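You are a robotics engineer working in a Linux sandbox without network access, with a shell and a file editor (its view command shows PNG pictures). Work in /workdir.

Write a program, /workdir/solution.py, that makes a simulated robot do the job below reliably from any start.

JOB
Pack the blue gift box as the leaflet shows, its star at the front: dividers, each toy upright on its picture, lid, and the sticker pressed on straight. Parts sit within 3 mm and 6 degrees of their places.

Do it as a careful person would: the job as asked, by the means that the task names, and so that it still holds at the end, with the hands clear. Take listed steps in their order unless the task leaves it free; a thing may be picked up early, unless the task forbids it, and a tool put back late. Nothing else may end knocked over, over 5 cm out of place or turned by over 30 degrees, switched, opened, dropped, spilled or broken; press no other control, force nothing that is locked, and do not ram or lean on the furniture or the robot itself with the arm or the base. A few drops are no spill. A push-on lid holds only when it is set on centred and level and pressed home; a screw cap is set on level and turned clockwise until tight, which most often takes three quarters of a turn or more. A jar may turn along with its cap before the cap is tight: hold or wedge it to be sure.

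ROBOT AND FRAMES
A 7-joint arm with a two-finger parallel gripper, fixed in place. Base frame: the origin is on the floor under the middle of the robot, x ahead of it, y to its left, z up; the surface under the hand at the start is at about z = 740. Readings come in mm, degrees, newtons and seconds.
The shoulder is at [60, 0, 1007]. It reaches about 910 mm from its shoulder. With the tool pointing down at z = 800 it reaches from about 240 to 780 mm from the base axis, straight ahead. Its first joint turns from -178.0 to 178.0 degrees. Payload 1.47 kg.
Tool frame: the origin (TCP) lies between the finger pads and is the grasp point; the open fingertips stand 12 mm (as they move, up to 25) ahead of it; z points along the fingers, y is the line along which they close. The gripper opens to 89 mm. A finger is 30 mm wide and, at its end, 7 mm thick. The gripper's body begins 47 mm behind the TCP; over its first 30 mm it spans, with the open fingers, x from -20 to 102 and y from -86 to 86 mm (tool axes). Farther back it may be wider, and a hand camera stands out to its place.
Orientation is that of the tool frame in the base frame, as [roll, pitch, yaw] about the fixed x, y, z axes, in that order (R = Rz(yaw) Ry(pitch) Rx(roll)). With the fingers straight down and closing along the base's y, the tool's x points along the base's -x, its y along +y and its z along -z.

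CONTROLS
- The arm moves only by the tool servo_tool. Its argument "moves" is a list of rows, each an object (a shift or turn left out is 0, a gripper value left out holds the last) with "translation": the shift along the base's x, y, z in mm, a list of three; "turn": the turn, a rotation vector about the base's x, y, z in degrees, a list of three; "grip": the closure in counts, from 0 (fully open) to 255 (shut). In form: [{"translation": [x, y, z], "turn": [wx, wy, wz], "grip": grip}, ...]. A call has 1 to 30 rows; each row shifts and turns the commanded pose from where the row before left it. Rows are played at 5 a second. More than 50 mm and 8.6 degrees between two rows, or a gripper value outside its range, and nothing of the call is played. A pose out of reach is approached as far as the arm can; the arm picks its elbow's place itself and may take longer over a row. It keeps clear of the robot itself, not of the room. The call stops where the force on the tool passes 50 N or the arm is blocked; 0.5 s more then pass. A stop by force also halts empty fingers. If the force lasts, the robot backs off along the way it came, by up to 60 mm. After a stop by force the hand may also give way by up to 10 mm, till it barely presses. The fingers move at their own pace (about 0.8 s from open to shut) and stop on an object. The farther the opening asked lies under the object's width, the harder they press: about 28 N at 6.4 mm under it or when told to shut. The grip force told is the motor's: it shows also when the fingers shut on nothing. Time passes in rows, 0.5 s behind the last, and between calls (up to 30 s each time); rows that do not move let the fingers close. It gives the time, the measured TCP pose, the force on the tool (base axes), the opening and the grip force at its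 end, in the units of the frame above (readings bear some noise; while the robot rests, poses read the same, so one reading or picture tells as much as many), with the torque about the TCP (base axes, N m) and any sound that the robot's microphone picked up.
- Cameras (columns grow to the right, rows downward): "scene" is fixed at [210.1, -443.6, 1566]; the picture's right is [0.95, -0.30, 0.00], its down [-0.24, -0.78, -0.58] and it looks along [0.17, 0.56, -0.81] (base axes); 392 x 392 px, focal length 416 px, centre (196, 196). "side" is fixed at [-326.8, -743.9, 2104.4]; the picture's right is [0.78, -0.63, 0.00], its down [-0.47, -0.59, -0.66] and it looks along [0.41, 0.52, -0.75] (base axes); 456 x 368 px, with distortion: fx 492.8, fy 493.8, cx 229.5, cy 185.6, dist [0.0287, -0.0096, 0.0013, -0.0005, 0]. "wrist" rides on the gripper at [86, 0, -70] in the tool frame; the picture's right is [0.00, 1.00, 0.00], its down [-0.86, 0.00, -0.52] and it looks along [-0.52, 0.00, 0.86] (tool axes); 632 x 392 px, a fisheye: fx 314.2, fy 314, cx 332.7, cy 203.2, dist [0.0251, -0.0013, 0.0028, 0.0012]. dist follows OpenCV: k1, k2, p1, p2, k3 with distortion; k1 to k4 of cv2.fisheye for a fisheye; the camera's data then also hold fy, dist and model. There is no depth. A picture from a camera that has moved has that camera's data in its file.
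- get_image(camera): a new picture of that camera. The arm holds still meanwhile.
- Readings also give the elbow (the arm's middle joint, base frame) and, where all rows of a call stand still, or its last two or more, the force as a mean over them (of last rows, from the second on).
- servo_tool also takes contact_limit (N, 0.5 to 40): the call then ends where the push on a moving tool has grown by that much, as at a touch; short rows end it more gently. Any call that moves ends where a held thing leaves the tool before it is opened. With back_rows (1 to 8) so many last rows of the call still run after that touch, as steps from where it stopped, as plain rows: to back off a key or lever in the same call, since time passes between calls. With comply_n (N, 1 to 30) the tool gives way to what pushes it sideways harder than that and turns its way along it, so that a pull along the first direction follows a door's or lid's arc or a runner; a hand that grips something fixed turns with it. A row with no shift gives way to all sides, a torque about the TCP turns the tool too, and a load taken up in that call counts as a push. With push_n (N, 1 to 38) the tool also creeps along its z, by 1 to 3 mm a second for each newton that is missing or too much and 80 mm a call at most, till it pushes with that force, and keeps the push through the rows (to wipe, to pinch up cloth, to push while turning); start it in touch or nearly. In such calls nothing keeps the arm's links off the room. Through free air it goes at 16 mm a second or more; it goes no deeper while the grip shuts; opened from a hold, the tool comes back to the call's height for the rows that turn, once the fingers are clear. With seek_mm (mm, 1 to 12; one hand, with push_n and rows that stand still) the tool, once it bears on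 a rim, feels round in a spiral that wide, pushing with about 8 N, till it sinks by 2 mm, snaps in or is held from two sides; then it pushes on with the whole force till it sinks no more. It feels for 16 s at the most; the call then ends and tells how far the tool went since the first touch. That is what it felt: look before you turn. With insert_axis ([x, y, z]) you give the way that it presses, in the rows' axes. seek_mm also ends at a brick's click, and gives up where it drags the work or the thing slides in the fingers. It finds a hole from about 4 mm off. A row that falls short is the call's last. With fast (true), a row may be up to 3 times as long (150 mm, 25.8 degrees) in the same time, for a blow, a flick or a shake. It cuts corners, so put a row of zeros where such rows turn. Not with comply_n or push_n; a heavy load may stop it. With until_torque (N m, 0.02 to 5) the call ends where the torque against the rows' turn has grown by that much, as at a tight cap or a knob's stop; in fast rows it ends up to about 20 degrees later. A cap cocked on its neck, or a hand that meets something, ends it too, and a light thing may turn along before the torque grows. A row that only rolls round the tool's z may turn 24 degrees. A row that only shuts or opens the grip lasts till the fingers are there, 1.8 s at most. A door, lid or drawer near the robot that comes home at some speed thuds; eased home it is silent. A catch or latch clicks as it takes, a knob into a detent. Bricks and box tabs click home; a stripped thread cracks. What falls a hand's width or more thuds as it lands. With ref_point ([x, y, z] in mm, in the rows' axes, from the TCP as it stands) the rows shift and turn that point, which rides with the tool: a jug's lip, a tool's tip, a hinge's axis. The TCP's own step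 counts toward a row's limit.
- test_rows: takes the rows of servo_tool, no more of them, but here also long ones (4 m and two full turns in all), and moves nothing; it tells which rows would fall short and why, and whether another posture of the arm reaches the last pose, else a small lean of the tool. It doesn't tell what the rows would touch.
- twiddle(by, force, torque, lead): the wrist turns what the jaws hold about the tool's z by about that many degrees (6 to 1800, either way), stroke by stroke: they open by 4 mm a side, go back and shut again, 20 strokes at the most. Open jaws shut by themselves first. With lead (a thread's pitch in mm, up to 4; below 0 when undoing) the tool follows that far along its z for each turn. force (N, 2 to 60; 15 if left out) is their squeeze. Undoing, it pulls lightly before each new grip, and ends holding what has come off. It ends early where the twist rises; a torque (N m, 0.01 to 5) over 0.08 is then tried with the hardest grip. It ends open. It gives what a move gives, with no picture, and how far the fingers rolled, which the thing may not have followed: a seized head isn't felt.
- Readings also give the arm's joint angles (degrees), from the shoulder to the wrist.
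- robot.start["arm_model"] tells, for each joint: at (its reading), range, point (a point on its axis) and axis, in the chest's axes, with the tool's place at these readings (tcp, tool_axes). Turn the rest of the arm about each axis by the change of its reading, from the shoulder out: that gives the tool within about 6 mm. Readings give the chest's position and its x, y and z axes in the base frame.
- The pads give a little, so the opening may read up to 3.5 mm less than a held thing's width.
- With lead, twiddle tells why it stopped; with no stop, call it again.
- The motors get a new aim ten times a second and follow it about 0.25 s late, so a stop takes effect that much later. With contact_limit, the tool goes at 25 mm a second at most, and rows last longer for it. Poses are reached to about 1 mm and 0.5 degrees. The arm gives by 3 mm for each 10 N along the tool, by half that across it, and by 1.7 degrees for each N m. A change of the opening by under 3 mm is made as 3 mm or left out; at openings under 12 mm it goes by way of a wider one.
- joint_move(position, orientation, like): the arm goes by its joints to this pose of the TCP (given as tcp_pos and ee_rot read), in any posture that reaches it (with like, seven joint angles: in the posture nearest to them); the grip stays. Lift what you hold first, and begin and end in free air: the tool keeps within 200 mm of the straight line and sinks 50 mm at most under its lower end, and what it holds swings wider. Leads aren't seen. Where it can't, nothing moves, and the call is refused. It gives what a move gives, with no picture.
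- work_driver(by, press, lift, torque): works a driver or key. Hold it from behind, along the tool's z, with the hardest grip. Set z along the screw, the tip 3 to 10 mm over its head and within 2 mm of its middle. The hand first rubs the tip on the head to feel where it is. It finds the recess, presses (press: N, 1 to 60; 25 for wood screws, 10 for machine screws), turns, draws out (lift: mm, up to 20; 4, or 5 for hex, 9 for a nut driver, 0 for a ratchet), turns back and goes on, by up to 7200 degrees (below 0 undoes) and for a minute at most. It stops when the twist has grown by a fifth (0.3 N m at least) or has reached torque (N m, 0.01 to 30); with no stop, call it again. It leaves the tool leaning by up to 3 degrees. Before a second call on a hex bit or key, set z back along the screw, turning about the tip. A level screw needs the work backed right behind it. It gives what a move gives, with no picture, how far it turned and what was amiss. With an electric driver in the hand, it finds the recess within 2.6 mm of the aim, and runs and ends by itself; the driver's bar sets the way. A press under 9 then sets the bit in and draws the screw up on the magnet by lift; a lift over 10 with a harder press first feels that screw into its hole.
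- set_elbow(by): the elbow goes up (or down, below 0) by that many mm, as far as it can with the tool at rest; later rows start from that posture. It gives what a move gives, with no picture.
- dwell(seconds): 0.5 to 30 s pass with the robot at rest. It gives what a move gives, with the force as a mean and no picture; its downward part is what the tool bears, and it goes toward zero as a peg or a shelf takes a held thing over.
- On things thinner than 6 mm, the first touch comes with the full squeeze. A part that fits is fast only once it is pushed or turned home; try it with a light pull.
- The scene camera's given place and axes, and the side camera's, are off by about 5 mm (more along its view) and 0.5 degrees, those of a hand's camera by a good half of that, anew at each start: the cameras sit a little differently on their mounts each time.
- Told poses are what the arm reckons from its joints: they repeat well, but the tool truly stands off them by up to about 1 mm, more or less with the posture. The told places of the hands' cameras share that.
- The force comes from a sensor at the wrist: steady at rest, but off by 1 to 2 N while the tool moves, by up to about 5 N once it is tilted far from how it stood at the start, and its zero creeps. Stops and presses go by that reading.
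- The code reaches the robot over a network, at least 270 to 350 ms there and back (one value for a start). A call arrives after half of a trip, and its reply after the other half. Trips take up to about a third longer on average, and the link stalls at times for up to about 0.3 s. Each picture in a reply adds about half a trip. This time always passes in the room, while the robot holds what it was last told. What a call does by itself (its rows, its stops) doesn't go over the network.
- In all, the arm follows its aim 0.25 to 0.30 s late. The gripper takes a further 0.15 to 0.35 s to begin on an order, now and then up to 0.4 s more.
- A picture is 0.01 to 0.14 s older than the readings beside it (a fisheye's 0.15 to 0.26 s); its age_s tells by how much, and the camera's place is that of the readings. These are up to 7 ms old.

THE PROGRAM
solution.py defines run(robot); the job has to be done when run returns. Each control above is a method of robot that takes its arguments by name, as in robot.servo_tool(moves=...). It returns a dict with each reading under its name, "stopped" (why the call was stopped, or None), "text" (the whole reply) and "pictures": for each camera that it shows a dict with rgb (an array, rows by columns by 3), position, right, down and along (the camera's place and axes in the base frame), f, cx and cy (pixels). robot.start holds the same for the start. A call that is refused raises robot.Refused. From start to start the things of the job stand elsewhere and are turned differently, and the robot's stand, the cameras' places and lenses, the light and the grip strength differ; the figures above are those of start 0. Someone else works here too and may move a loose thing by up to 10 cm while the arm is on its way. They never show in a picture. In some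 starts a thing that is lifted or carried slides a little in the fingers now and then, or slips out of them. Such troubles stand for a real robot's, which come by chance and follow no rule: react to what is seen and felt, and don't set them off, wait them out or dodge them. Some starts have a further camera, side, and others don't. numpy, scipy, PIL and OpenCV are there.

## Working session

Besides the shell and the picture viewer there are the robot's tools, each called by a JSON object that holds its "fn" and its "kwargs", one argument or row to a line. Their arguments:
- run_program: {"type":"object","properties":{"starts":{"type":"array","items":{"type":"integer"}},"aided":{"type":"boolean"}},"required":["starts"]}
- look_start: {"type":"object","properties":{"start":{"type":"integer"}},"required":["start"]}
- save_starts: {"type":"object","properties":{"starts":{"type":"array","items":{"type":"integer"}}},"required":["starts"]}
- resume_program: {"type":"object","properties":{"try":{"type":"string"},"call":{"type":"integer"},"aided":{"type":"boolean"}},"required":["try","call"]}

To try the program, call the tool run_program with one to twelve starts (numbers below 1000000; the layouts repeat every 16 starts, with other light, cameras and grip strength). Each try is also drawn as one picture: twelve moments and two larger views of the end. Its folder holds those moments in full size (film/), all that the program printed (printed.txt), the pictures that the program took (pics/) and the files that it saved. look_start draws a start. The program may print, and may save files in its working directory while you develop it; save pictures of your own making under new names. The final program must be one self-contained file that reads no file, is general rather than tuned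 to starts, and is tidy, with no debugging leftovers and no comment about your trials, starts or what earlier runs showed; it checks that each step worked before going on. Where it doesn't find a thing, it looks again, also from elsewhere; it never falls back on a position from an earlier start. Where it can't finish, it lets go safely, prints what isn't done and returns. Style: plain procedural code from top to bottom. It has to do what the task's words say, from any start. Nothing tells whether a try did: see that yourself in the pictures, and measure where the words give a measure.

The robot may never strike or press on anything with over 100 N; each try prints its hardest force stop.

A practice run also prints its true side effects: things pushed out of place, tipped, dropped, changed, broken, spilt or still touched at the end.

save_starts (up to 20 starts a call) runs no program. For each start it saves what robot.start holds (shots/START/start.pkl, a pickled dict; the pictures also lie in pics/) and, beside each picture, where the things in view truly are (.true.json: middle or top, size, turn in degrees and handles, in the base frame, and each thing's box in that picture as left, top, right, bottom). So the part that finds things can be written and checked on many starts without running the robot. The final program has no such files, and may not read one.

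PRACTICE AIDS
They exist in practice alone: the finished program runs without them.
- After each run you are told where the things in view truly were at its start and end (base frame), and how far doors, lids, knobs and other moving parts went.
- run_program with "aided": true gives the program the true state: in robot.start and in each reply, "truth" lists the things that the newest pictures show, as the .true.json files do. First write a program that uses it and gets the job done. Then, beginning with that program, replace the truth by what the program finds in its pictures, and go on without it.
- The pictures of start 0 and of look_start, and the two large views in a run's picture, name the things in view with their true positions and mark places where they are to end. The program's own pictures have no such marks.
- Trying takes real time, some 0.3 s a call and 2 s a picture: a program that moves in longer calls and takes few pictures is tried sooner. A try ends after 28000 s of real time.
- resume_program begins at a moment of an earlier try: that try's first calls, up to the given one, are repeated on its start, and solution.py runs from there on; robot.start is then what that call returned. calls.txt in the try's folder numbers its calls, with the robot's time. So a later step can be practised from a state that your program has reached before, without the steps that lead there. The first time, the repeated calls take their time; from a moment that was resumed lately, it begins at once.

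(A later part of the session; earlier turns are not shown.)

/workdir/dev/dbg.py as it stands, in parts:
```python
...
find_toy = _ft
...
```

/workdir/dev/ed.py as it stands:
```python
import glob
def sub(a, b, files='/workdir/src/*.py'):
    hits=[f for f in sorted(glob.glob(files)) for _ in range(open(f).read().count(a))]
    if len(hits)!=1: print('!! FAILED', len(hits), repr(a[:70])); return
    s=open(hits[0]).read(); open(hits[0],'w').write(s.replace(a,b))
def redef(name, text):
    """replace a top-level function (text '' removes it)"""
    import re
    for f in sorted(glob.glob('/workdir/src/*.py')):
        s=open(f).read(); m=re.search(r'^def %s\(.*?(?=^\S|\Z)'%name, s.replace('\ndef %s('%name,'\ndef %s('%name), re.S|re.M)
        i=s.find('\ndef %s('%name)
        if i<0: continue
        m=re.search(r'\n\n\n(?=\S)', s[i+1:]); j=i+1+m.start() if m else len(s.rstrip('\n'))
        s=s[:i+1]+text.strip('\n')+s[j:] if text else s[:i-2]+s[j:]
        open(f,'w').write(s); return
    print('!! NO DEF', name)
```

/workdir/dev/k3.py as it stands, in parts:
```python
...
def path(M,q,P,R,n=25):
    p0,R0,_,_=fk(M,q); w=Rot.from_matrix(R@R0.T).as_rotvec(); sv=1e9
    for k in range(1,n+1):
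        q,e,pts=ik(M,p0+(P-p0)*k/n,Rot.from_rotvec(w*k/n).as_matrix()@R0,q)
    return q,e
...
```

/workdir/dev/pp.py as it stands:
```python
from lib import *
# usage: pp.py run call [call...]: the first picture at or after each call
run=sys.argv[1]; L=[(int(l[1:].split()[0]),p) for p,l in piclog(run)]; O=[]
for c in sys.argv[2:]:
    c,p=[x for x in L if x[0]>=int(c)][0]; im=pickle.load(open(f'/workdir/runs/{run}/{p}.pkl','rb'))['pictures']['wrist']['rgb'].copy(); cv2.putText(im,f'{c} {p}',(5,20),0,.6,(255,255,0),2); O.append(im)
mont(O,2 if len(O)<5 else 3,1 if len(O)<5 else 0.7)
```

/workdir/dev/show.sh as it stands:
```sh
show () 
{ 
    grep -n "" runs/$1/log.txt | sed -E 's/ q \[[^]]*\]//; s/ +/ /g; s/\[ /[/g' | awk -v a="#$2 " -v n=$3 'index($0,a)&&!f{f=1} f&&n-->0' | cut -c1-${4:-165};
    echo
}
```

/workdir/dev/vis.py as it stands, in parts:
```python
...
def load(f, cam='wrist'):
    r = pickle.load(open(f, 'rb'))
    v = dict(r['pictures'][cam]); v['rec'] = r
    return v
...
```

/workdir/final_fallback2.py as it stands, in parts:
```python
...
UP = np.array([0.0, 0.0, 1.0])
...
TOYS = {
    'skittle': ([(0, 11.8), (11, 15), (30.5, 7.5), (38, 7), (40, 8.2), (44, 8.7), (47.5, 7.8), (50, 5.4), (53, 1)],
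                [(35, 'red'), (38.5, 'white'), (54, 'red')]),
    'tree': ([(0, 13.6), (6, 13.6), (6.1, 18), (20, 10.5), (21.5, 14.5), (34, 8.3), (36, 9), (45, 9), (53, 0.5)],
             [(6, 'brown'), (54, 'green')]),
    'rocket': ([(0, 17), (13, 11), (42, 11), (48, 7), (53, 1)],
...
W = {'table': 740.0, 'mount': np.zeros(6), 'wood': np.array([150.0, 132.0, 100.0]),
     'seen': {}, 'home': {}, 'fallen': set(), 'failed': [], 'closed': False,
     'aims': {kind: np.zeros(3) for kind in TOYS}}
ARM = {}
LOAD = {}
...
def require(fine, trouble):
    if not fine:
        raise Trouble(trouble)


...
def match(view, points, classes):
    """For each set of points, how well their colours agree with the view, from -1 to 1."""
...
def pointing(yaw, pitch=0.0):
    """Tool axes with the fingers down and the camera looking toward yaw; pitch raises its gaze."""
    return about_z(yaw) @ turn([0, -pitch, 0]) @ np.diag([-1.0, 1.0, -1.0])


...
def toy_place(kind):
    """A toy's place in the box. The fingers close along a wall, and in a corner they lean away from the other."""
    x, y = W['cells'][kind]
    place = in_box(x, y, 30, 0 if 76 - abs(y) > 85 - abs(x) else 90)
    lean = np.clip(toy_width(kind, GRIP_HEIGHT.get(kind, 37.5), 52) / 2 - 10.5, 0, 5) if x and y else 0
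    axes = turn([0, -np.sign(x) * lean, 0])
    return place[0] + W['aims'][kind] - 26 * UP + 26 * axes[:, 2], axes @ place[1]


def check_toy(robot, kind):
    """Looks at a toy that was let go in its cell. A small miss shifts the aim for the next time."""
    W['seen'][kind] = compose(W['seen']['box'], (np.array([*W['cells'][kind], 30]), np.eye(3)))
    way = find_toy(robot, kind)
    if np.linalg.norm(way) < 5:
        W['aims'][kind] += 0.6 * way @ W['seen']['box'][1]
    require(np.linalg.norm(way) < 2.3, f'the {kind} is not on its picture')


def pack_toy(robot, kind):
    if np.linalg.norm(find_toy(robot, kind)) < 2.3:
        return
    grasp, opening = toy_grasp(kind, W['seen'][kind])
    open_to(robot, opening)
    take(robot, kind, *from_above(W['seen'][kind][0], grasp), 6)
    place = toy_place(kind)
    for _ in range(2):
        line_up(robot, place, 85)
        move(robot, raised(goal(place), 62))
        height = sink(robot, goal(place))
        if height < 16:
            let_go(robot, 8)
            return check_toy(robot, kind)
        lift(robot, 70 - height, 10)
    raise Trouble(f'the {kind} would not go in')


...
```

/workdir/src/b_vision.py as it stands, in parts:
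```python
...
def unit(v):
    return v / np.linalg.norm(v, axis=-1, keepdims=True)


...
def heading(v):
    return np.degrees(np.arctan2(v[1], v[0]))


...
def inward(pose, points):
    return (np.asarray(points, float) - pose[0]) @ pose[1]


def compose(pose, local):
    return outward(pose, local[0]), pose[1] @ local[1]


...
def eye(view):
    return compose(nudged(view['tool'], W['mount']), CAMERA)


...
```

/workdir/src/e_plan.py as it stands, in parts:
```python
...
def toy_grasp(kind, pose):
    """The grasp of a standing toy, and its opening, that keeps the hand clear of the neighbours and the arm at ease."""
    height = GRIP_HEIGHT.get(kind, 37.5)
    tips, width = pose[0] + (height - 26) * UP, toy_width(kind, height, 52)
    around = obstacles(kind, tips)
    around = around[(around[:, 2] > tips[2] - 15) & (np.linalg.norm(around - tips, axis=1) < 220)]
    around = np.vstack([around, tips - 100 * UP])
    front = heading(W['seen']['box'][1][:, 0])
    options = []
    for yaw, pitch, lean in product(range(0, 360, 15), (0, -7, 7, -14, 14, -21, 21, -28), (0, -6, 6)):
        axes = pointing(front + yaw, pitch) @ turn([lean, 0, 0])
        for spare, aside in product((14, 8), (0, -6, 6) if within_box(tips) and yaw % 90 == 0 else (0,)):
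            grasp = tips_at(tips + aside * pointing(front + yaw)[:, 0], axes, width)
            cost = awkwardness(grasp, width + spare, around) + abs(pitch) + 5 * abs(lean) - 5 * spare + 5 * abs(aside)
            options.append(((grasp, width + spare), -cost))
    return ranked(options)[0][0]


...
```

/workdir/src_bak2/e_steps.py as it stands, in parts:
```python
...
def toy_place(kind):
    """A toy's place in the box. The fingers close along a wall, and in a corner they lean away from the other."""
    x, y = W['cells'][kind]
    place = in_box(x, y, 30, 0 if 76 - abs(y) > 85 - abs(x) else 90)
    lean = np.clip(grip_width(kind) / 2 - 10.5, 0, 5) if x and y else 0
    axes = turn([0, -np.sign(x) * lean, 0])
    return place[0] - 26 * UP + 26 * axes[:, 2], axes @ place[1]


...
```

{"fn": "run_program", "kwargs": {
  "starts": [264,265,266,267],
  "aided": true
}}

```text
start 264: the program ran to its end; ended at 1898 s after 955 calls; force stops 0; side effects: none; picture: runs/049_start264/film.png
truly, at the start (base frame, mm): toy gift box middle [502.0, 278.0, 771.0], turned -96.0 degrees; long divider middle [330.0, 536.0, 763.0], turned -82.0 degrees; short divider middle [296.0, 531.0, 763.0], turned -82.0 degrees; long divider middle [397.0, 546.0, 763.0], turned -82.0 degrees; short divider middle [363.0, 541.0, 763.0], turned -82.0 degrees; wooden skittle middle [600.0, 86.0, 766.0], turned -174.0 degrees; wooden tree middle [313.0, 152.0, 766.0], turned 140.0 degrees; wooden rocket middle [316.0, 354.0, 766.0], turned -98.0 degrees; wooden bell middle [395.0, 46.0, 766.0], turned 126.0 degrees; wooden lighthouse middle [490.0, -126.0, 766.0], turned 26.0 degrees; wooden toadstool middle [308.0, 216.0, 766.0], turned -3.0 degrees; wooden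 drum middle [351.0, -74.0, 763.0], turned 168.0 degrees; wooden cupcake middle [348.0, -203.0, 766.0], turned -98.0 degrees; wooden tower middle [506.0, 94.0, 766.0], turned 84.0 degrees; ribboned lid middle [530.0, 542.0, 762.0], turned -92.0 degrees; gift sticker middle [593.0, -28.0, 816.0], turned -97.0 degrees
truly, at the end (base frame, mm): toy gift box middle [508.0, 284.0, 771.0], turned -94.0 degrees; long divider middle [484.0, 286.0, 762.0], turned -94.0 degrees; short divider middle [506.0, 256.0, 762.0], turned 176.0 degrees; long divider middle [533.0, 282.0, 762.0], turned -94.0 degrees; short divider middle [510.0, 312.0, 762.0], turned 176.0 degrees; wooden skittle middle [561.0, 336.0, 770.0], turned 96.0 degrees; wooden tree middle [558.0, 281.0, 770.0], turned 89.0 degrees; wooden rocket middle [553.0, 226.0, 770.0], turned 162.0 degrees; wooden bell middle [511.0, 339.0, 770.0], turned -156.0 degrees; wooden lighthouse middle [507.0, 283.0, 770.0], turned 41.0 degrees; wooden toadstool middle [504.0, 229.0, 770.0], turned 42.0 degrees; wooden drum middle [463.0, 342.0, 767.0], turned -176.0 degrees; wooden cupcake middle [458.0, 285.0, 770.0], turned -51.0 degrees; wooden tower middle [454.0, 232.0, 770.0], turned 173.0 degrees; ribboned lid middle [530.0, 542.0, 762.0], turned -92.0 degrees; gift sticker middle [593.0, -28.0, 816.0], turned -97.0 degrees
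DROP rocket 0.14
T 193 the rocket slipped out of the fingers
S 227 rocket  z14 t98 e1 t98
 H c9 o48 lean19 z0.3
S 276 rocket  z14 t97 e1 t98
 H c16 o36 lean47 z-0.6
S 325 rocket  z28 t0 e2 t0
A rocket 1.8/1.8
DROP tree 0.29
T 363 the tree slipped out of the fingers
S 397 tree  z27 t0 e1 t0
T 407 the fingers missed the tree
S 447 tree  z27 t0 e1 t0
A tree 1.8/1.3
DROP early bell
T 553 the bell slipped out of the fingers
S 588 bell  z29 t0 e3 t0
DROP early tower
T 627 the tower slipped out of the fingers
S 661 tower  z15 t91 e1 t93
 H c25 o42 lean1 z-0.0
S 710 tower  z15 t92 e2 t93
 H c36 o42 lean42 z-0.6
S 759 tower  z26 t0 e1 t0
! 796 carry<travel<line_up cupcake 892  heard: thud
DROP cupcake 0.94
T 797 the cupcake slipped out of the fingers
S 830 cupcake box z32 t0 e2 t0
A cupcake 2.6/2.3
A cupcake 3.8/3.3
T 853 the cupcake is not on its picture
A cupcake 2.9/3.2
A cupcake 6.7/6.8
T 879 the cupcake is not on its picture
A cupcake 6.7/6.9
A cupcake 2.0/1.3
A tree 1.6/0.7
A cupcake 1.9/2.4
toys rock 1.6/1.0 tree 1.6/0.7 skit 1.0/0.1 toad 0.9/0.5 ligh 1.1/1.4 bell 0.7/0.8 towe 0.7/0.9 cupc 1.9/2.4 drum 0.6/1.0 table 739.9
cpu 291 pics 168

start 265: the program ran to its end; ended at 1757 s after 862 calls; force stops 0; side effects: tb rocket on the floor; picture: runs/049_start265/film.png
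truly, at the start (base frame, mm): toy gift box middle [493.0, 156.0, 771.0], turned -84.0 degrees; long divider middle [333.0, 382.0, 763.0], turned -91.0 degrees; short divider middle [299.0, 382.0, 763.0], turned -91.0 degrees; long divider middle [401.0, 380.0, 763.0], turned -91.0 degrees; short divider middle [367.0, 381.0, 763.0], turned -91.0 degrees; wooden skittle middle [318.0, -296.0, 766.0], turned 100.0 degrees; wooden tree middle [405.0, -73.0, 766.0], turned -84.0 degrees; wooden rocket middle [362.0, 242.0, 766.0], turned 109.0 degrees; wooden bell middle [313.0, 169.0, 766.0], turned 150.0 degrees; wooden lighthouse middle [592.0, 294.0, 766.0], turned 68.0 degrees; wooden toadstool middle [491.0, -67.0, 766.0], turned 15.0 degrees; wooden drum middle [585.0, -16.0, 763.0], turned 92.0 degrees; wooden cupcake middle [356.0, 13.0, 766.0], turned 94.0 degrees; wooden tower middle [296.0, -158.0, 766.0], turned -62.0 degrees; ribboned lid middle [520.0, 432.0, 762.0], turned 92.0 degrees; gift sticker middle [538.0, -145.0, 816.0], turned -82.0 degrees
truly, at the end (base frame, mm): toy gift box middle [500.0, 160.0, 771.0], turned -83.0 degrees; long divider middle [524.0, 163.0, 762.0], turned -83.0 degrees; short divider middle [503.0, 132.0, 762.0], turned -173.0 degrees; long divider middle [475.0, 157.0, 762.0], turned -83.0 degrees; short divider middle [497.0, 188.0, 762.0], turned -173.0 degrees; wooden skittle middle [318.0, -296.0, 766.0], turned 100.0 degrees; wooden tree middle [405.0, -73.0, 766.0], turned -84.0 degrees; wooden rocket middle [-124.0, 558.0, 26.0], turned -44.0 degrees; wooden bell middle [313.0, 169.0, 766.0], turned 150.0 degrees; wooden lighthouse middle [592.0, 294.0, 766.0], turned 68.0 degrees; wooden toadstool middle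 [491.0, -67.0, 766.0], turned 15.0 degrees; wooden drum middle [585.0, -16.0, 763.0], turned 92.0 degrees; wooden cupcake middle [356.0, 13.0, 766.0], turned 94.0 degrees; wooden tower middle [296.0, -158.0, 766.0], turned -62.0 degrees; ribboned lid middle [520.0, 432.0, 762.0], turned 92.0 degrees; gift sticker middle [538.0, -145.0, 816.0], turned -82.0 degrees
T 182 the fingers missed the rocket
S 220 rocket  z27 t0 e1 t0
! 233 take<pack_toy rocket 893  heard: thud
DROP early rocket
T 234 the rocket slipped out of the fingers
T 385 the rocket was not found
T 520 the rocket was not found
T 705 the rocket was not found
T 855 the rocket was not found
Not done: toys, lid, sticker, because the rocket was not found.
cpu 389 pics 205

start 266: the program ran to its end; ended at 1447 s after 733 calls; force stops 0; side effects: none; picture: runs/049_start266/film.png
truly, at the start (base frame, mm): toy gift box middle [327.0, 506.0, 771.0], turned 53.0 degrees; long divider middle [2.0, 618.0, 763.0], turned -55.0 degrees; short divider middle [-25.0, 598.0, 763.0], turned -55.0 degrees; long divider middle [58.0, 657.0, 763.0], turned -55.0 degrees; short divider middle [30.0, 637.0, 763.0], turned -55.0 degrees; wooden skittle middle [455.0, 76.0, 766.0], turned 45.0 degrees; wooden tree middle [571.0, 207.0, 766.0], turned -154.0 degrees; wooden rocket middle [460.0, 415.0, 766.0], turned -117.0 degrees; wooden bell middle [403.0, 314.0, 766.0], turned -69.0 degrees; wooden lighthouse middle [483.0, 352.0, 766.0], turned 127.0 degrees; wooden toadstool middle [274.0, 340.0, 766.0], turned -173.0 degrees; wooden drum middle [108.0, 407.0, 763.0], turned -103.0 degrees; wooden cupcake middle [330.0, 266.0, 766.0], turned -22.0 degrees; wooden tower middle [436.0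, 247.0, 766.0], turned -173.0 degrees; ribboned lid middle [150.0, 739.0, 762.0], turned -45.0 degrees; gift sticker middle [596.0, 446.0, 816.0], turned -66.0 degrees
truly, at the end (base frame, mm): toy gift box middle [329.0, 512.0, 771.0], turned 54.0 degrees; long divider middle [309.0, 527.0, 762.0], turned -126.0 degrees; short divider middle [312.0, 490.0, 762.0], turned -36.0 degrees; long divider middle [349.0, 498.0, 762.0], turned -126.0 degrees; short divider middle [345.0, 534.0, 762.0], turned -36.0 degrees; wooden skittle middle [256.0, 497.0, 770.0], turned -134.0 degrees; wooden tree middle [289.0, 540.0, 770.0], turned -34.0 degrees; wooden rocket middle [323.0, 584.0, 770.0], turned -12.0 degrees; wooden bell middle [296.0, 466.0, 770.0], turned 27.0 degrees; wooden lighthouse middle [330.0, 513.0, 770.0], turned -128.0 degrees; wooden toadstool middle [362.0, 556.0, 770.0], turned -173.0 degrees; wooden drum middle [336.0, 439.0, 767.0], turned -44.0 degrees; wooden cupcake middle [368.0, 483.0, 770.0], turned 16.0 degrees; wooden tower middle [402.0, 526.0, 770.0], turned -65.0 degrees; ribboned lid middle [150.0, 739.0, 762.0], turned -45.0 degrees; gift sticker middle [596.0, 446.0, 816.0], turned -66.0 degrees
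A rocket 2.2/2.3
A tree 2.0/1.6
DROP skittle 0.79
T 239 the skittle slipped out of the fingers
S 273 skittle  z28 t0 e2 t0
A skittle 2.5/2.6
T 297 the skittle is not on its picture
A skittle 2.7/2.6
! 380 carry<travel<line_up bell 887  heard: thud
DROP bell 0.35
T 381 the bell slipped out of the fingers
S 415 bell  z28 t0 e2 t0
DROP early tower
T 452 the tower slipped out of the fingers
S 486 tower  z16 t93 e2 t93
 H c5 o42 lean36 z-0.5
S 535 tower  z26 t1 e1 t0
! 572 carry<travel<line_up cupcake 887  heard: thud
DROP cupcake 0.25
T 573 the cupcake slipped out of the fingers
S 607 cupcake  z19 t79 e2 t77
 H c72 o44 lean29 z-0.6
S 656 cupcake  z27 t1 e2 t0
A rocket 2.1/2.3
A tree 2.0/1.4
toys rock 2.1/2.3 tree 2.0/1.4 skit 0.7/0.4 toad 0.9/0.7 ligh 0.9/1.4 bell 1.5/1.4 towe 1.2/1.3 cupc 0.5/0.9 drum 0.8/1.0 table 739.3
cpu 185 pics 125

start 267: the program ran to its end; ended at 2445 s after 1246 calls; force stops 0; side effects: none; picture: runs/049_start267/film.png
truly, at the start (base frame, mm): toy gift box middle [270.0, 491.0, 771.0], turned 59.0 degrees; long divider middle [-12.0, 574.0, 763.0], turned -46.0 degrees; short divider middle [-37.0, 550.0, 763.0], turned -46.0 degrees; long divider middle [37.0, 620.0, 763.0], turned -46.0 degrees; short divider middle [12.0, 597.0, 763.0], turned -46.0 degrees; wooden skittle middle [142.0, 405.0, 766.0], turned 48.0 degrees; wooden tree middle [449.0, 295.0, 766.0], turned -93.0 degrees; wooden rocket middle [366.0, 199.0, 766.0], turned -135.0 degrees; wooden bell middle [446.0, 49.0, 766.0], turned 159.0 degrees; wooden lighthouse middle [453.0, 396.0, 766.0], turned 23.0 degrees; wooden toadstool middle [191.0, 339.0, 766.0], turned 101.0 degrees; wooden drum middle [350.0, 315.0, 763.0], turned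 -21.0 degrees; wooden cupcake middle [69.0, 471.0, 766.0], turned 167.0 degrees; wooden tower middle [540.0, 253.0, 766.0], turned -28.0 degrees; ribboned lid middle [155.0, 671.0, 762.0], turned -45.0 degrees; gift sticker middle [536.0, 325.0, 816.0], turned -50.0 degrees
truly, at the end (base frame, mm): toy gift box middle [274.0, 503.0, 771.0], turned 59.0 degrees; long divider middle [295.0, 490.0, 762.0], turned -121.0 degrees; short divider middle [288.0, 526.0, 762.0], turned -31.0 degrees; long divider middle [252.0, 515.0, 762.0], turned -121.0 degrees; short divider middle [259.0, 479.0, 762.0], turned -31.0 degrees; wooden skittle middle [205.0, 481.0, 770.0], turned 123.0 degrees; wooden tree middle [231.0, 529.0, 770.0], turned -58.0 degrees; wooden rocket middle [262.0, 575.0, 770.0], turned -15.0 degrees; wooden bell middle [245.0, 456.0, 770.0], turned -156.0 degrees; wooden lighthouse middle [276.0, 502.0, 770.0], turned -126.0 degrees; wooden toadstool middle [302.0, 550.0, 770.0], turned 68.0 degrees; wooden drum middle [290.0, 430.0, 767.0], turned 131.0 degrees; wooden cupcake middle [318.0, 478.0, 770.0], turned 178.0 degrees; wooden tower middle [346.0, 524.0, 770.0], turned 47.0 degrees; ribboned lid middle [155.0, 671.0, 762.0], turned -45.0 degrees; gift sticker middle [536.0, 325.0, 816.0], turned -50.0 degrees
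! 83 move<lift<take front divider 819 4: the held thing left the too
T 83 the front divider slipped out of the fingers
! 126 move<lift<take right divider 819 4: the held thing left the too
T 126 the right divider slipped out of the fingers
A rocket 2.3/2.3
T 222 the rocket is not on its picture
A rocket 2.2/2.4
T 237 the fingers missed the tree
S 275 tree  z26 t0 e2 t0
! 288 carry<carry<travel tree 886 7: the held thing left the too heard: thud
T 288 the tree slipped out of the fingers
S 322 tree  z14 t101 e1 t103
 H c27 o35 lean1 z0.2
T 335 the tree slipped out of the fingers
S 370 tree  z13 t102 e1 t103
 H c8 o43 lean54 z-0.6
S 419 tree  z27 t0 e1 t0
A skittle 2.0/2.2
T 482 the toadstool slipped out of the fingers
S 515 toadstool box z35 t20 e4 t4
 H c1 o39 lean39 z-0.9
T 521 the fingers met something at the toadstool
S 556 toadstool box z35 t20 e4 t4
 H c0 o39 lean29 z-1.0
T 562 the fingers met something at the toadstool
S 597 toadstool box z34 t19 e4 t4
 H c0 o39 lean42 z-0.9
S 646 toadstool  z28 t1 e2 t0
DROP lighthouse 0.96
T 684 the lighthouse slipped out of the fingers
S 836 lighthouse box z31 t0 e1 t0
A lighthouse 4.9/4.2
T 860 the lighthouse is not on its picture
A lighthouse 4.5/4.2
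A lighthouse 6.4/6.4
T 886 the lighthouse is not on its picture
A lighthouse 6.3/6.4
A lighthouse 2.1/2.2
A tower 1.7/1.3
DROP early cupcake
T 969 the cupcake slipped out of the fingers
S 1003 cupcake  z19 t78 e2 t77
 H c11 o44 lean18 z-0.5
T 1017 the cupcake slipped out of the fingers
S 1052 cupcake  z27 t0 e1 t0
DROP early drum
T 1089 the drum slipped out of the fingers
S 1123 drum  z17 t91 e3 t90
 H c12 o43 lean34 z-0.5
S 1172 drum  z27 t0 e4 t0
A drum 2.4/2.4
T 1196 the drum is not on its picture
A drum 2.2/2.4
A rocket 2.0/1.9
A tree 4.0/4.8
A skittle 1.9/2.1
A lighthouse 1.9/2.2
A drum 2.1/2.4
toys rock 2.0/1.9 tree 0.4/0.8 skit 1.9/2.1 toad 0.5/0.9 ligh 1.9/2.2 bell 0.6/0.5 towe 1.2/1.2 cupc 1.3/1.7 drum 2.1/2.4 table 739.7
cpu 418 pics 233
```

```bash
cd /workdir && ls runs | sed 's/_start.*//' | uniq -c | tr '\n' ' '; source dev/show.sh; show 049_start264 830 95 190 | grep -v "look_from\|swing"
```

```text
      1 003       1 004       1 005       1 006       1 007       1 008       1 009       1 010       3 011       6 012       1 013       1 014       1 015       1 016       4 017       1 018       1 019       1 023       2 024       2 025       1 026       2 027       3 028       4 029       5 030       6 031       6 032       5 033       1 034       2 035       8 036       8 037       4 038       6 039       4 040       1 041       6 042       6 043       4 044       3 045       6 046       1 047       1 048       4 049 1141:#830 p145 views_about<search<recover 
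1142: any_pose cupcake [459.7 288.2 771.1] -> [459.9 288.2 771.9] [0. -0.1 0. ] 0.68
1143: #831 1706s grip<open_to<locate [451.1, 276.5, 894.1] F [0.2, 1.0, -0.2] w 60.1
1144: #832 1708s move<lift<travel [451.4, 277.0, 930.0] F [-0.4, 0.6, -0.4] w 60.1
1146: #834 1712s move<travel<locate [395.0, 296.6, 855.7] F [0.0, 0.9, -0.1] w 60.1
1147:#835 p146 locate<find_toy<pack_toy 
1148: refit cupcake [459.6 288.9 769.9] [0. 0. 0.] d [-0.3 0.7 0. ] q 0.66 TRUE [460.0, 288.0, 770.0] -52.0 tilt 0
1149: refit box [507.5 283.7 739.9] [0. 0. -93.7] d [-0.8 -0. 0. ] q 1.00 TRUE [508.0, 283.0, 771.0] -94.0 tilt 0
1150: find_toy cupcake 2.6 ERR [-2.2 1.4] true [-1.9 1.3]
1151: #836 1715s grip<open_to<pack_toy [394.8, 296.6, 855.2] F [0.1, 0.8, -0.6] w 35.9
1152: #837 1717s move<travel<seize [459.6, 286.6, 866.7] F [0.2, 0.8, -0.5] w 35.9
1153: #838 1718s move<seize<take [459.2, 286.4, 835.1] F [-0.2, 0.9, 0.2] w 35.9
1154: #839 1720s seize<take<take [459.5, 286.2, 806.3] F [-0.1, 0.9, -0.3] w 35.9
1155: #840 1721s grip<seize<take [459.4, 286.1, 806.3] F [-0.1, 1.0, 0.1] w 21.6
1156: #841 1723s move<lift<take [458.9, 286.2, 836.4] F [0.0, 0.2, -0.3] w 21.6
1157: #842 1724s move<lift<take [459.4, 286.0, 888.2] F [-0.3, 0.3, -0.4] w 21.6
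1158: #843 1726s move<travel<line_up [457.7, 286.8, 891.5] F [-0.1, 0.7, 0.1] w 21.6
1159:#844 p147 line_up<pack_toy HELD wooden cupcake [1.5 0.5 35.5] tilt 7 w 21.6
1160: measure_load cupcake [0. 0. 36.8] [180. 0. 180.]
1161: refit box [507. 283.8 739.9] [0. 0. -93.7] d [-0.1 -0.4 0. ] q 0.92 TRUE [508.0, 283.0, 771.0] -94.0 tilt 0
1162: #845 1727s move<pack_toy [457.5, 287.1, 868.6] F [0.1, 0.5, -0.1] w 21.6
1163: #846 1732s move<sink<pack_toy [457.6, 286.6, 813.0] F [0.1, 0.4, -0.3] w 21.6
1164: #847 1734s move<sink<pack_toy [458.2, 287.1, 807.6] F [-0.3, -0.1, 0.4] w 21.6 STOP 8: the force on the tool changed by
1165: sink 0.9
1166: #848 1736s grip<open_to<let_go [457.7, 287.2, 807.5] F [0.2, 0.5, -0.2] w 29.6
1167: #849 1737s move<lift<let_go [457.4, 286.9, 835.0] F [-0.1, 0.3, 0.0] w 29.6
1168: #850 1738s move<lift<let_go [457.5, 286.8, 885.2] F [0.0, 0.6, -0.3] w 29.6
1169: #851 1740s grip<open_to<locate [457.5, 287.0, 885.3] F [-0.3, 1.0, -0.6] w 59.5
1170: #852 1742s move<travel<locate [391.7, 295.5, 854.9] F [0.3, 0.3, -0.3] w 59.5
1171:#853 p148 locate<find_toy<check_toy 
1172: refit cupcake [457.9 282.7 769.9] [0. 0. -93.7] d [4.3 0.6 0. ] q 0.66 TRUE [458.0, 283.0, 770.0] -51.0 tilt 0
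1173: refit box [507.8 283.2 739.9] [0. 0. -93.7] d [0.5 0.8 0. ] q 1.00 TRUE [508.0, 283.0, 771.0] -94.0 tilt 0
1174: find_toy cupcake 3.8 ERR [3.8 -0.2] true [3.3 -0.4]
1175:TROUBLE the cupcake is not on its picture
1176: #854 1744s grip<open_to<let_go [392.2, 295.5, 855.0] F [-0.1, 0.5, -0.3] w 69.7
1177: #855 1746s move<lift<let_go [392.0, 295.5, 883.0] F [0.2, 0.4, -0.3] w 69.7
1178: #856 1747s move<lift<let_go [391.9, 295.4, 933.0] F [-0.2, 0.3, -0.2] w 69.7
1179: #857 1749s grip<open_to<locate [391.8, 295.6, 932.8] F [0.0, 0.0, 0.0] w 59.5
1180: #858 1750s move<travel<locate [392.2, 291.4, 855.3] F [0.0, 0.8, 0.1] w 59.5
1181:#859 p149 locate<find_toy<pack_toy 
1182: refit cupcake [457.6 283.6 769.9] [0. 0. -93.7] d [-0.9 -0.4 0. ] q 0.66 TRUE [458.0, 283.0, 770.0] -51.0 tilt 0
1183: refit box [507.4 283.3 739.9] [0. 0. -93.7] d [-0.1 -0.4 0. ] q 0.74 TRUE [508.0, 283.0, 771.0] -94.0 tilt 0
1184: find_toy cupcake 2.9 ERR [2.9 -0.2] true [3.2 -0.4]
1185: #860 1753s grip<open_to<pack_toy [392.5, 290.9, 855.1] F [-0.1, 1.0, -0.2] w 36.4
1186: #861 1754s move<travel<seize [457.5, 286.5, 866.4] F [0.1, 1.1, -0.1] w 36.4
1187: #862 1756s move<seize<take [458.3, 286.7, 834.4] F [0.2, 1.1, -0.5] w 36.4
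1188: #863 1758s seize<take<take [457.2, 286.2, 806.0] F [0.2, 0.9, 0.3] w 36.4
1189: #864 1759s grip<seize<take [457.2, 286.2, 806.3] F [0.0, 0.6, 0.1] w 21.6
1190: #865 1761s move<lift<take [457.0, 286.2, 836.4] F [-0.2, 0.4, -0.2] w 21.6
1191: #866 1762s move<lift<take [457.1, 285.5, 887.8] F [0.4, 0.6, -0.4] w 21.6
1192: #867 1763s move<travel<line_up [457.3, 289.7, 890.6] F [-0.5, 0.7, -0.6] w 21.6
1193:#868 p150 line_up<pack_toy HELD wooden cupcake [1.5 -1.3 35.6] tilt 6 w 21.6
1194: measure_load cupcake [0. 0. 36.8] [180. 0. 180.]
1195: refit box [507.2 283.6 739.9] [0. 0. -93.7] d [-0.2 -0.2 0. ] q 0.92 TRUE [508.0, 283.0, 771.0] -94.0 tilt 0
1196: #869 1765s move<pack_toy [457.4, 289.3, 868.2] F [0.1, 0.9, -0.1] w 21.6
1197: #870 1770s move<sink<pack_toy [457.4, 289.2, 812.5] F [-0.5, 0.9, -0.2] w 21.6
1198: #871 1772s move<sink<pack_toy [457.8, 289.5, 807.2] F [0.0, 1.0, 0.3] w 21.6 STOP 8: the force on the tool changed by
1199: sink 0.5
1200: #872 1774s grip<open_to<let_go [457.7, 289.5, 807.2] F [-0.1, 0.6, -0.1] w 29.6
1201: #873 1775s move<lift<let_go [457.5, 288.7, 835.3] F [0.0, 0.7, -0.2] w 29.6
1202: #874 1777s move<lift<let_go [457.3, 289.1, 885.1] F [0.1, 0.7, 0.4] w 29.1
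1203: #875 1778s grip<open_to<locate [457.5, 289.5, 885.4] F [0.0, 0.6, 0.0] w 60.3
1204: #876 1780s move<travel<locate [392.5, 295.0, 855.8] F [-0.2, 0.8, -0.3] w 60.3
1205:#877 p151 locate<find_toy<check_toy 
1206: refit cupcake [457.5 293.8 769.9] [0. 0. -93.7] d [-7. -0.8 0. ] q 0.62 TRUE [458.0, 293.0, 770.0] -51.0 tilt 0
1207: #878 1782s move<travel<locate [392.5, 302.2, 855.1] F [-0.2, 0.5, 0.2] w 60.3
1208:#879 p152 locate<find_toy<check_toy 
1209: refit cupcake [457.5 293.3 769.9] [0. 0. -93.7] d [0.5 0. 0. ] q 0.64 TRUE [458.0, 293.0, 770.0] -51.0 tilt 0
1210: refit box [507.5 283.4 739.9] [0. 0. -93.7] d [0.1 0.3 0. ] q 1.00 TRUE [508.0, 283.0, 771.0] -94.0 tilt 0
1211: find_toy cupcake 6.7 ERR [-6.6 -1. ] true [-6.7 -1. ]
1212:TROUBLE the cupcake is not on its picture
1213: #880 1784s grip<open_to<let_go [392.3, 301.6, 854.9] F [-0.4, 0.8, 0.0] w 70.5
1214: #881 1786s move<lift<let_go [392.1, 301.7, 882.8] F [0.0, 0.8, -0.2] w 70.5
1215: #882 1787s move<lift<let_go [392.0, 301.6, 932.5] F [0.4, 0.9, 0.4] w 70.5
1216: #883 1789s grip<open_to<locate [392.4, 301.6, 932.9] F [-0.1, 0.5, 0.1] w 60.3
1217: #884 1790s move<travel<locate [392.4, 301.6, 855.1] F [0.1, 0.4, -0.2] w 60.3
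1218:#885 p153 locate<find_toy<pack_toy 
1219: refit cupcake [457.6 293.7 769.9] [0. 0. -93.7] d [-0.4 0.1 0. ] q 0.64 TRUE [458.0, 293.0, 770.0] -51.0 tilt 0
1220: refit box [507.6 283.8 739.9] [0. 0. -93.7] d [-0.4 0.1 0. ] q 0.98 TRUE [508.0, 283.0, 771.0] -94.0 tilt 0
1221: find_toy cupcake 6.7 ERR [-6.6 -1. ] true [-6.8 -1. ]
1222: #886 1793s grip<open_to<pack_toy [392.1, 301.5, 855.1] F [-0.3, 0.8, -0.2] w 36.4
1223: #887 1794s move<travel<seize [457.0, 291.0, 866.3] F [-0.5, 1.1, 0.0] w 36.4
1224: #888 1796s move<seize<take [457.8, 290.9, 834.8] F [0.0, 1.2, 0.4] w 36.4
1225: #889 1798s seize<take<take [457.3, 290.8, 806.3] F [-0.4, 0.7, 0.2] w 36.4
1226: #890 1799s grip<seize<take [457.5, 290.9, 806.6] F [-0.2, 1.0, -0.4] w 21.6
1227: #891 1801s move<lift<take [457.0, 290.1, 836.2] F [0.1, 0.6, -0.5] w 21.6
1228: #892 1802s move<lift<take [456.9, 290.2, 888.5] F [-0.3, 0.9, -0.3] w 21.6
1229: #893 1803s move<travel<line_up [458.3, 288.7, 891.1] F [-0.8, 0.9, -0.4] w 21.6
1230:#894 p154 line_up<pack_toy HELD wooden cupcake [-0.3 0.6 36.1] tilt 7 w 21.6
1231: measure_load cupcake [0. 0. 36.8] [-180. 0. -180.]
1232: refit box [507.4 283.3 739.9] [0. 0. -93.7] d [0.5 -0.1 0. ] q 0.92 TRUE [508.0, 283.0, 771.0] -94.0 tilt 0
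1233: #895 1805s move<pack_toy [458.7, 288.5, 868.9] F [0.1, 0.8, -0.3] w 21.6
1234: #896 1810s move<sink<pack_toy [458.2, 288.2, 813.2] F [0.1, 0.6, -0.1] w 21.6
1235: #897 1812s move<sink<pack_toy [458.8, 288.5, 807.4] F [-0.1, 0.4, 0.4] w 21.6 STOP 8: the force on the tool changed by
```

```bash
cd /workdir/dev && cat > t46.py <<'EOF'
from t32 import *
rows=[]
for d in sorted(glob.glob('/workdir/runs/0[34]*_start*')):
    if int(d.split('/')[-1][:3])<int(sys.argv[1]): continue
    try: L=open(d+'/log.txt').read().split('\n')
    except FileNotFoundError: continue
    last=None
    for l in L:
        m=re.match(r'#\d+ (p\d+) line_up<pack_toy',l)
        if m: last=m[1]
        if 'TROUBLE' in l: last=None
        m=re.match(r'\s+find_toy (\w+) ([\d.]+) ERR \[(.*?)\] true \[(.*?)\]',l)
        if m and last:
            try: r=pickle.load(open(f'{d}/{last}.pkl','rb'))
            except FileNotFoundError: last=None; continue
            LO=r['LOAD']; box=r['W']['seen']['box']
            if LO.get('kind')!=m[1] or 'source' not in LO: last=None; continue
            S=LO['source']; R=r['R']; e=np.append(np.array(m[4].split(),float),0); em=np.append(np.array(m[3].split(),float),0)
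            aim=r['W']['aims'][m[1]]
            fr=np.array([unit(np.cross(R[:,1],-UP)),unit(R[:,1]*[1,1,0])])
            T=[t for t in r['truth'] if m[1] in t['name']]
            inbox=(abs(inward(box,S[0])[:2])<(85,76)).all()
            rows.append(dict(run=d.split('/')[-1],pic=last,kind=m[1],e=fr@box[1]@(e-aim),em=fr@box[1]@(em-aim),n=np.linalg.norm(e),nm=np.linalg.norm(em),inbox=inbox,lean=np.degrees(np.arcsin(S[1][2,1])),pitch=np.degrees(np.arcsin(S[1][2,0])),
               plean=np.degrees(np.arcsin(R[2,1])),tilt=T[0]['tilt'] if T else -1, c=inward((r['p'],R),T[0]['centre'])-LO['held'][0] if T else np.full(3,np.nan),q=r['joint angles']))
            last=None
pickle.dump(rows,open('/tmp/rows.pkl','wb'))
print(len(rows))
for k in TOYS:
    for sel,name in ((lambda r:abs(r['lean'])<2 and not r['inbox'],'plain'),(lambda r:abs(r['lean'])>=2 and not r['inbox'],'lean'),(lambda r:r['inbox'],'inbox')):
        A=[r for r in rows if r['kind']==k and sel(r)]
        if not A: continue
        E=np.array([r['e'] for r in A]); N=np.array([r['n'] for r in A])
        print(f"{k:10s} {name:6s} n{len(A):3d} mean {E.mean(0)} sd {E.std(0)} >2.3: {(N>2.3).sum()} max {N.max():.1f} tilt {np.mean([r['tilt'] for r in A]):.1f} {np.max([r['tilt'] for r in A])}")
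E=np.array([r['em']-r['e'] for r in rows]); print('meas err',E.mean(0),E.std(0))
EOF
python3 t46.py 36
```

```text
Traceback (most recent call last):
  File "/workdir/dev/t46.py", line 19, in <module>
    aim=r['W']['aims'][m[1]]
        ~~~~~~^^^^^^^^
KeyError: 'aims'
```

```bash
cd /workdir/dev && sed -i "s/aim=r\['W'\]\['aims'\]\[m\[1\]\]/aim=r['W'].get('aims',{}).get(m[1],np.zeros(3))/" t46.py && python3 t46.py 36
```

```text
Traceback (most recent call last):
  File "/workdir/dev/t46.py", line 24, in <module>
    plean=np.degrees(np.arcsin(R[2,1])),tilt=T[0]['tilt'] if T else -1, c=inward((r['p'],R),T[0]['centre'])-LO['held'][0] if T else np.full(3,np.nan),q=r['joint angles']))
                                                                                                                                                        ~^^^^^^^^^^^^^^^^
KeyError: 'joint angles'
```

```bash
cd /workdir/dev && sed -i "s/,q=r\['joint angles'\]//" t46.py && python3 t46.py 36
```

```text
149
skittle    plain  n 16 mean [-0.44  0.61] sd [0.97 3.04] >2.3: 3 max 11.5 tilt 1.2 13
skittle    inbox  n  3 mean [-1.52 -1.39] sd [0.06 1.54] >2.3: 1 max 3.8 tilt 2.3 5
tree       plain  n 16 mean [-0.81  0.45] sd [0.71 0.73] >2.3: 0 max 2.1 tilt 0.1 1
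tree       inbox  n  2 mean [0.07 0.25] sd [0.15 0.14] >2.3: 0 max 1.6 tilt 0.0 0
rocket     plain  n 16 mean [-0.62  0.07] sd [1.16 0.78] >2.3: 3 max 2.4 tilt 0.6 1
rocket     inbox  n  2 mean [-1.67 -0.94] sd [0.02 0.67] >2.3: 1 max 2.3 tilt 3.0 5
bell       plain  n 15 mean [-0.46  0.33] sd [0.8  0.74] >2.3: 0 max 2.3 tilt 0.1 1
lighthouse plain  n 14 mean [-0.34  0.24] sd [0.53 0.7 ] >2.3: 0 max 1.4 tilt 0.1 1
lighthouse inbox  n  3 mean [-1.19  1.27] sd [1.23 3.33] >2.3: 2 max 6.4 tilt 5.7 6
toadstool  plain  n 15 mean [-0.77  0.13] sd [0.94 0.92] >2.3: 3 max 2.9 tilt 0.0 0
toadstool  inbox  n  1 mean [0.1  0.89] sd [0. 0.] >2.3: 0 max 0.8 tilt 0.0 0
drum       plain  n 14 mean [-0.11  0.78] sd [1.03 0.89] >2.3: 2 max 2.4 tilt 5.0 6
cupcake    plain  n 14 mean [1.03 0.22] sd [6.   0.75] >2.3: 1 max 23.2 tilt 0.2 1
cupcake    inbox  n  3 mean [-0.37  0.79] sd [0.6  3.68] >2.3: 2 max 6.8 tilt 6.7 7
tower      plain  n 15 mean [-0.73  0.04] sd [0.86 0.6 ] >2.3: 1 max 2.7 tilt 3.3 4
meas err [ 0.13 -0.13] [0.48 0.44]
```

```bash
cd /workdir/dev && cat > t47.py <<'EOF'
import pickle,numpy as np
np.set_printoptions(precision=1,suppress=True,linewidth=220)
R=[r for r in pickle.load(open('/tmp/rows.pkl','rb')) if not r['inbox'] and r['n']<4]
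res=[]
for run in sorted({r['run'] for r in R}):
    A=[r for r in R if r['run']==run]; E=np.array([r['em'] for r in A])
    print(run,'x',E[:,0],'y',E[:,1],'pitch',[int(round(r['pitch'])) for r in A]); res+=list(E-E.mean(0))
E=np.array([r['em'] for r in R]); print(E.mean(0).round(2).tolist(),E.std(0).round(2).tolist(),np.std(res,0).round(2).tolist())
C=np.array([r['c'] for r in R]); ok=np.isfinite(C[:,0]); print('held',C[ok].mean(0).round(2).tolist(),C[ok].std(0).round(2).tolist(),[np.corrcoef(C[ok,k],E[ok,k])[0,1].round(2) for k in (0,1)])
EOF
python3 t47.py
```

```text
036_start220 x [-0.9 -0.5  0.2 -1.7 -0.2 -0.9 -1.  -0.4 -0.1] y [-0.7  0.1 -0.3 -1.  -1.4 -0.3 -0.3 -0.1  0.6] pitch [0, 0, 0, 0, 0, -7, 0, 0, 0]
036_start222 x [ 2.6 -0.3 -0.6 -0.9 -0.7 -1.5  0.8] y [ 0.1  0.9  0.2  0.5  0.3 -0.2  0.2] pitch [0, 0, 0, 0, 0, 0, 0]
036_start223 x [-1.2 -0.5  0.6 -1.4 -0.2 -1.6 -0.4  0.1  0.4] y [-0.7 -0.4 -1.1  0.2  0.1  1.1 -0.4  0.1  0.9] pitch [0, 0, 0, 0, 0, -14, 0, 0, -7]
036_start224 x [-1.1  0.3 -0.5  0.5 -0.  -1.1  0.4 -1.2] y [-0.   0.  -0.4  0.3 -0.4  0.5  0.6  0.7] pitch [28, 0, -14, 0, 0, 0, 0, 0]
036_start225 x [-0.8 -0.4 -0.6] y [ 0.6 -0.7  0.7] pitch [0, 0, 0]
037_start219 x [-2.3 -2.3 -1.5 -0.9 -1.1 -0.4  0.2 -1.5 -1.7] y [ 0.5  0.3  0.7  0.4 -0.6  0.9 -0.   1.3  1.7] pitch [0, 0, 0, 0, 0, 0, 0, 0, 0]
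037_start221 x [-2.6 -1.6 -1.6 -1.7  0.   0.  -1.2 -1.4 -0.7] y [2.  1.5 0.8 0.2 0.4 0.7 1.7 0.4 1.7] pitch [0, 0, 0, 0, -14, 0, 0, 0, 0]
037_start222 x [ 1.7 -0.   0.3 -1.  -0.6 -0.6  0.5  1.1  0.1] y [-0.8 -0.5  0.2 -0.3  0.   0.6 -0.3 -1.6  2.2] pitch [0, 0, 0, 0, 0, 0, 0, 0, 0]
037_start223 x [ 0.1 -0.3  0.  -0.7 -0.9 -0.8  0.6  0.8  1.7] y [-0.9  0.3 -0.6  2.5 -0.1  1.1 -0.7  0.4  0.6] pitch [0, 0, 0, 0, 0, -14, 0, 0, -7]
037_start224 x [-0.5  0.2  1.6 -0.1  0.5 -0.9  0.1 -0.1] y [-0.   0.3 -0.3  0.5  0.7  0.5 -0.2  0.3] pitch [28, 0, -14, -7, 0, 0, 0, 0]
037_start225 x [ 0.7 -0.8  0.7 -0.5 -0.1  0.3  0.6 -1.2  0.4] y [-0.1  0.9 -0.   0.1  0.4 -1.  -0.4  0.5 -0.2] pitch [0, 0, 0, -7, 0, -7, 0, 0, -7]
037_start227 x [-0.3 -0.5 -0.2 -1.1  0.2 -1.2 -0.1 -0.8  0.9] y [-1.1  0.8  0.1  0.9 -0.2  1.4 -0.2 -0.9  1.4] pitch [0, 0, 0, 0, 0, 0, 0, 0, 0]
041_start1000 x [ 0.3  0.3  0.6  0.1  0.8  0.9  0.6  0.5 -0.3] y [-0.3 -0.4 -0.2  0.5 -1.1  0.6 -0.1  0.8 -0.5] pitch [0, 0, 0, 0, 0, 0, 0, 0, 0]
049_start264 x [-0.4 -0.3 -0.8  0.8 -0.7 -0.3 -0.6  0.3] y [-1.7 -1.8 -0.7  0.1 -0.1 -0.7  0.2  0.3] pitch [0, 0, 0, 0, 0, 0, 0, 0]
049_start266 x [-2.  -1.4 -2.2 -0.9 -0.1 -1.4 -0.9  0.7  0.8] y [-1.1 -1.4 -1.3  0.4  1.1  0.4 -0.8 -0.2  0.3] pitch [0, 0, 21, 0, 0, -21, 0, 0, 0]
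049_start267 x [-2.3 -1.3 -1.7 -0.8  0.3 -1.7 -0.7 -2. ] y [ 0.6  0.2  1.2 -0.3 -0.4 -0.2  0.8  1.4] pitch [0, 0, 0, 0, 0, 0, 0, 0]
[-0.4, 0.13] [0.92, 0.79] [0.75, 0.69]
held [-0.36, 0.09, -0.23] [0.89, 0.44, 1.11] [np.float64(0.37), np.float64(0.08)]
```

```bash
cd /workdir && python3 - <<'EOF'
import sys; sys.path.insert(0,'/workdir/dev')
from ed import *
sub("""     'seen': {}, 'home': {}, 'fallen': set(), 'failed': [], 'closed': False,
     'aims': {kind: np.zeros(3) for kind in TOYS}}""","""     'seen': {}, 'home': {}, 'fallen': set(), 'failed': [], 'closed': False, 'miss': np.zeros(3)}""")
sub("return place[0] + W['aims'][kind] - 26 * UP + 26 * axes[:, 2], axes @ place[1]","return place[0] - 26 * UP + 26 * axes[:, 2], axes @ place[1]")
redef('check_toy','''
def check_toy(robot, kind):
    """Looks at a toy that was let go in its cell. A small miss, in the tool's axes, shifts the aim from then on."""
    W['seen'][kind] = compose(W['seen']['box'], (np.array([*W['cells'][kind], 30]), np.eye(3)))
    tool = pointing(heading(ARM['aim'][1][:, 1]) - 90)
    way = find_toy(robot, kind)
    if np.linalg.norm(way) < 4:
        W['miss'] -= 0.3 * way @ tool
    require(np.linalg.norm(way) < 2.3, f'the {kind} is not on its picture')
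''')
sub("""    place = toy_place(kind)
    for _ in range(2):""","""    LOAD['held'] = LOAD['held'][0] + W['miss'], LOAD['held'][1]
    place = toy_place(kind)
    for _ in range(2):""")
sub("+ abs(pitch) + 5 * abs(lean) - 5 * spare","+ abs(pitch) + 20 * abs(lean) - 5 * spare")
EOF
source dev/show.sh; show 049_start267 684 400 200 | grep "any_pose" | cut -c1-150; cd dev; python3 pp.py 049_start267 505 512 700 706
```

```text
973: any_pose lighthouse [351. 309. 765.7] -> [357.9 300.6 762.3] [168. 27.2 91.8] 0.09
974: any_pose lighthouse [78. 462. 765.7] -> [12.5 448.9 852.3] [165.4 44.6 -19.6] 0.00
975: any_pose lighthouse [51. 471. 765.7] -> [31.5 453.5 896.7] [179.4 46.7 -0.2] 0.00
976: any_pose lighthouse [192. 498. 765.7] -> [182.6 474.1 765.4] [-1.8 2.6 -0. ] 0.08
977: any_pose lighthouse [-33. 579. 765.7] -> [-67.5 487.9 784.2] [147.1 40.1 -41.9] 0.24
978: any_pose lighthouse [255. 573. 765.7] -> [258.9 598.4 767.6] [0.2 -8. 100.6] 0.05
979: any_pose lighthouse [245.6 520.8 765.7] -> [252.7 430.2 763.5] [164.1 15.4 52.7] 0.12
980: any_pose lighthouse [455. 393.5 765.7] -> [521.7 393.7 770.5] [-43.6 -25.9 43.4] 0.04
981: any_pose lighthouse [275. 502.5 769.7] -> [263.7 498.2 772. ] [0.1 0.1 0. ] 0.41
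982: any_pose lighthouse [246.2 455.1 769.7] -> [224.6 447.6 763.8] [-171.4 -16.7 178.7] 0.13
983: any_pose lighthouse [346.1 524.3 769.7] -> [342.6 546.6 764.4] [166. 2.9 179.8] 0.06
984: any_pose lighthouse [317.3 476.9 769.7] -> [329. 459.9 762.5] [-156.3 13. -177.7] 0.06
985: any_pose lighthouse [288.5 429.4 769.7] -> [265.4 423.1 765.4] [-166.8 8. 130. ] 0.11
1001: any_pose lighthouse [263.7 498.2 772. ] -> [263.4 498.3 771.1] [0. 0. 136.] 0.51
1018: any_pose lighthouse [-67.5 487.9 784.2] -> [-110.8 449. 830.1] [-168.4 -16. 179.3] 0.13
1035: any_pose lighthouse [224.6 447.6 763.8] -> [269.1 421.5 764.8] [-169.8 -1.5 177.4] 0.10
1055: any_pose lighthouse [354. 312. 765.7] -> [358.5 311.5 765.6] [-168.5 24.2 -178.1] 0.08
1056: any_pose lighthouse [450. 51. 765.7] -> [464. -48.7 842.9] [-147.2 -4.3 -160.2] 0.11
1057: any_pose lighthouse [60. 474. 765.7] -> [199. 475.9 803.6] [179.1 27.1 179.9] 0.08
1058: any_pose lighthouse [87. 465. 765.7] -> [172.2 469. 761.8] [170.1 29.6 176.9] 0.05
1059: any_pose lighthouse [6. 534. 765.7] -> [-24.2 605.4 825.2] [151.1 10.5 174.1] 0.05
1060: any_pose lighthouse [6. 627. 765.7] -> [-21. 610.2 827.8] [-178.3 30.3 -90.1] 0.05
1061: any_pose lighthouse [245.6 520.8 765.7] -> [240.7 432.1 767.2] [-177.9 0.6 -132.3] 0.09
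1062: any_pose lighthouse [455. 393.5 765.7] -> [520.2 382. 815.6] [12.2 67.1 -175.7] 0.08
1063: any_pose lighthouse [275. 502.5 769.7] -> [263.5 504.1 773.4] [20.2 4.1 -0.1] 0.22
1064: any_pose lighthouse [246.2 455.1 769.7] -> [240.6 432.5 766.2] [-178.2 1.9 -180. ] 0.08
1065: any_pose lighthouse [346.1 524.3 769.7] -> [344.1 547. 761.9] [173.8 29.7 -134.9] 0.07
1066: any_pose lighthouse [317.3 476.9 769.7] -> [328.9 466.2 762.7] [-166.5 22.7 -137.7] 0.08
1067: any_pose lighthouse [288.5 429.4 769.7] -> [241. 431.8 766.3] [-178.4 0.5 179.9] 0.08
1084: any_pose lighthouse [263.5 504.1 773.4] -> [263.4 498.3 770.7] [0. 0.1 0. ] 0.50
1105: any_pose lighthouse [345. 312. 765.7] -> [336.8 308.7 761.3] [-167. -29.8 177.2] 0.10
1106: any_pose lighthouse [459. 51. 765.7] -> [552.4 78.8 1033.5] [151.4 -4.5 -85. ] 0.00
1107: any_pose lighthouse [81. 477. 765.7] -> [132.3 423.9 764.9] [-172.9 -10.8 178.9] 0.04
1108: any_pose lighthouse [54. 474. 765.7] -> [169.1 504.8 1046.3] [171.6 23.5 2.2] 0.00
1109: any_pose lighthouse [198. 495. 765.7] -> [218.4 486.9 751.4] [-172. 82.6 -135. ] 0.14
1110: any_pose lighthouse [-42. 582. 765.7] -> [-105.5 511.4 873.4] [148. 5.5 -70.8] 0.00
1111: any_pose lighthouse [245.6 520.8 765.7] -> [335.7 517.8 763.6] [-168.7 19.1 170.3] 0.04
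1112: any_pose lighthouse [455. 393.5 765.7] -> [366.9 419.3 761.2] [155.8 -23.3 -175.2] 0.03
1113: any_pose lighthouse [275. 502.5 769.7] -> [302. 474. 766.5] [176.4 -13.2 -179.8] 0.06
1114: any_pose lighthouse [246.2 455.1 769.7] -> [248.5 432. 764.2] [-165.5 -5.7 173.2] 0.13
1115: any_pose lighthouse [346.1 524.3 769.7] -> [339.1 495.5 782. ] [179.6 17.1 -46.9] 0.06
1116: any_pose lighthouse [317.3 476.9 769.7] -> [310.9 451.9 798.4] [165.4 36.9 -46.1] 0.07
1117: any_pose lighthouse [288.5 429.4 769.7] -> [223.1 447.4 763.4] [-175.9 -21.8 -179.4] 0.10
1134: any_pose lighthouse [218.4 486.9 751.4] -> [251.3 431.1 763.3] [165.7 -19.7 -29.4] 0.13
1151: any_pose lighthouse [248.5 432. 764.2] -> [249.5 433.1 764.8] [-168.2 3.1 176. ] 0.12
```

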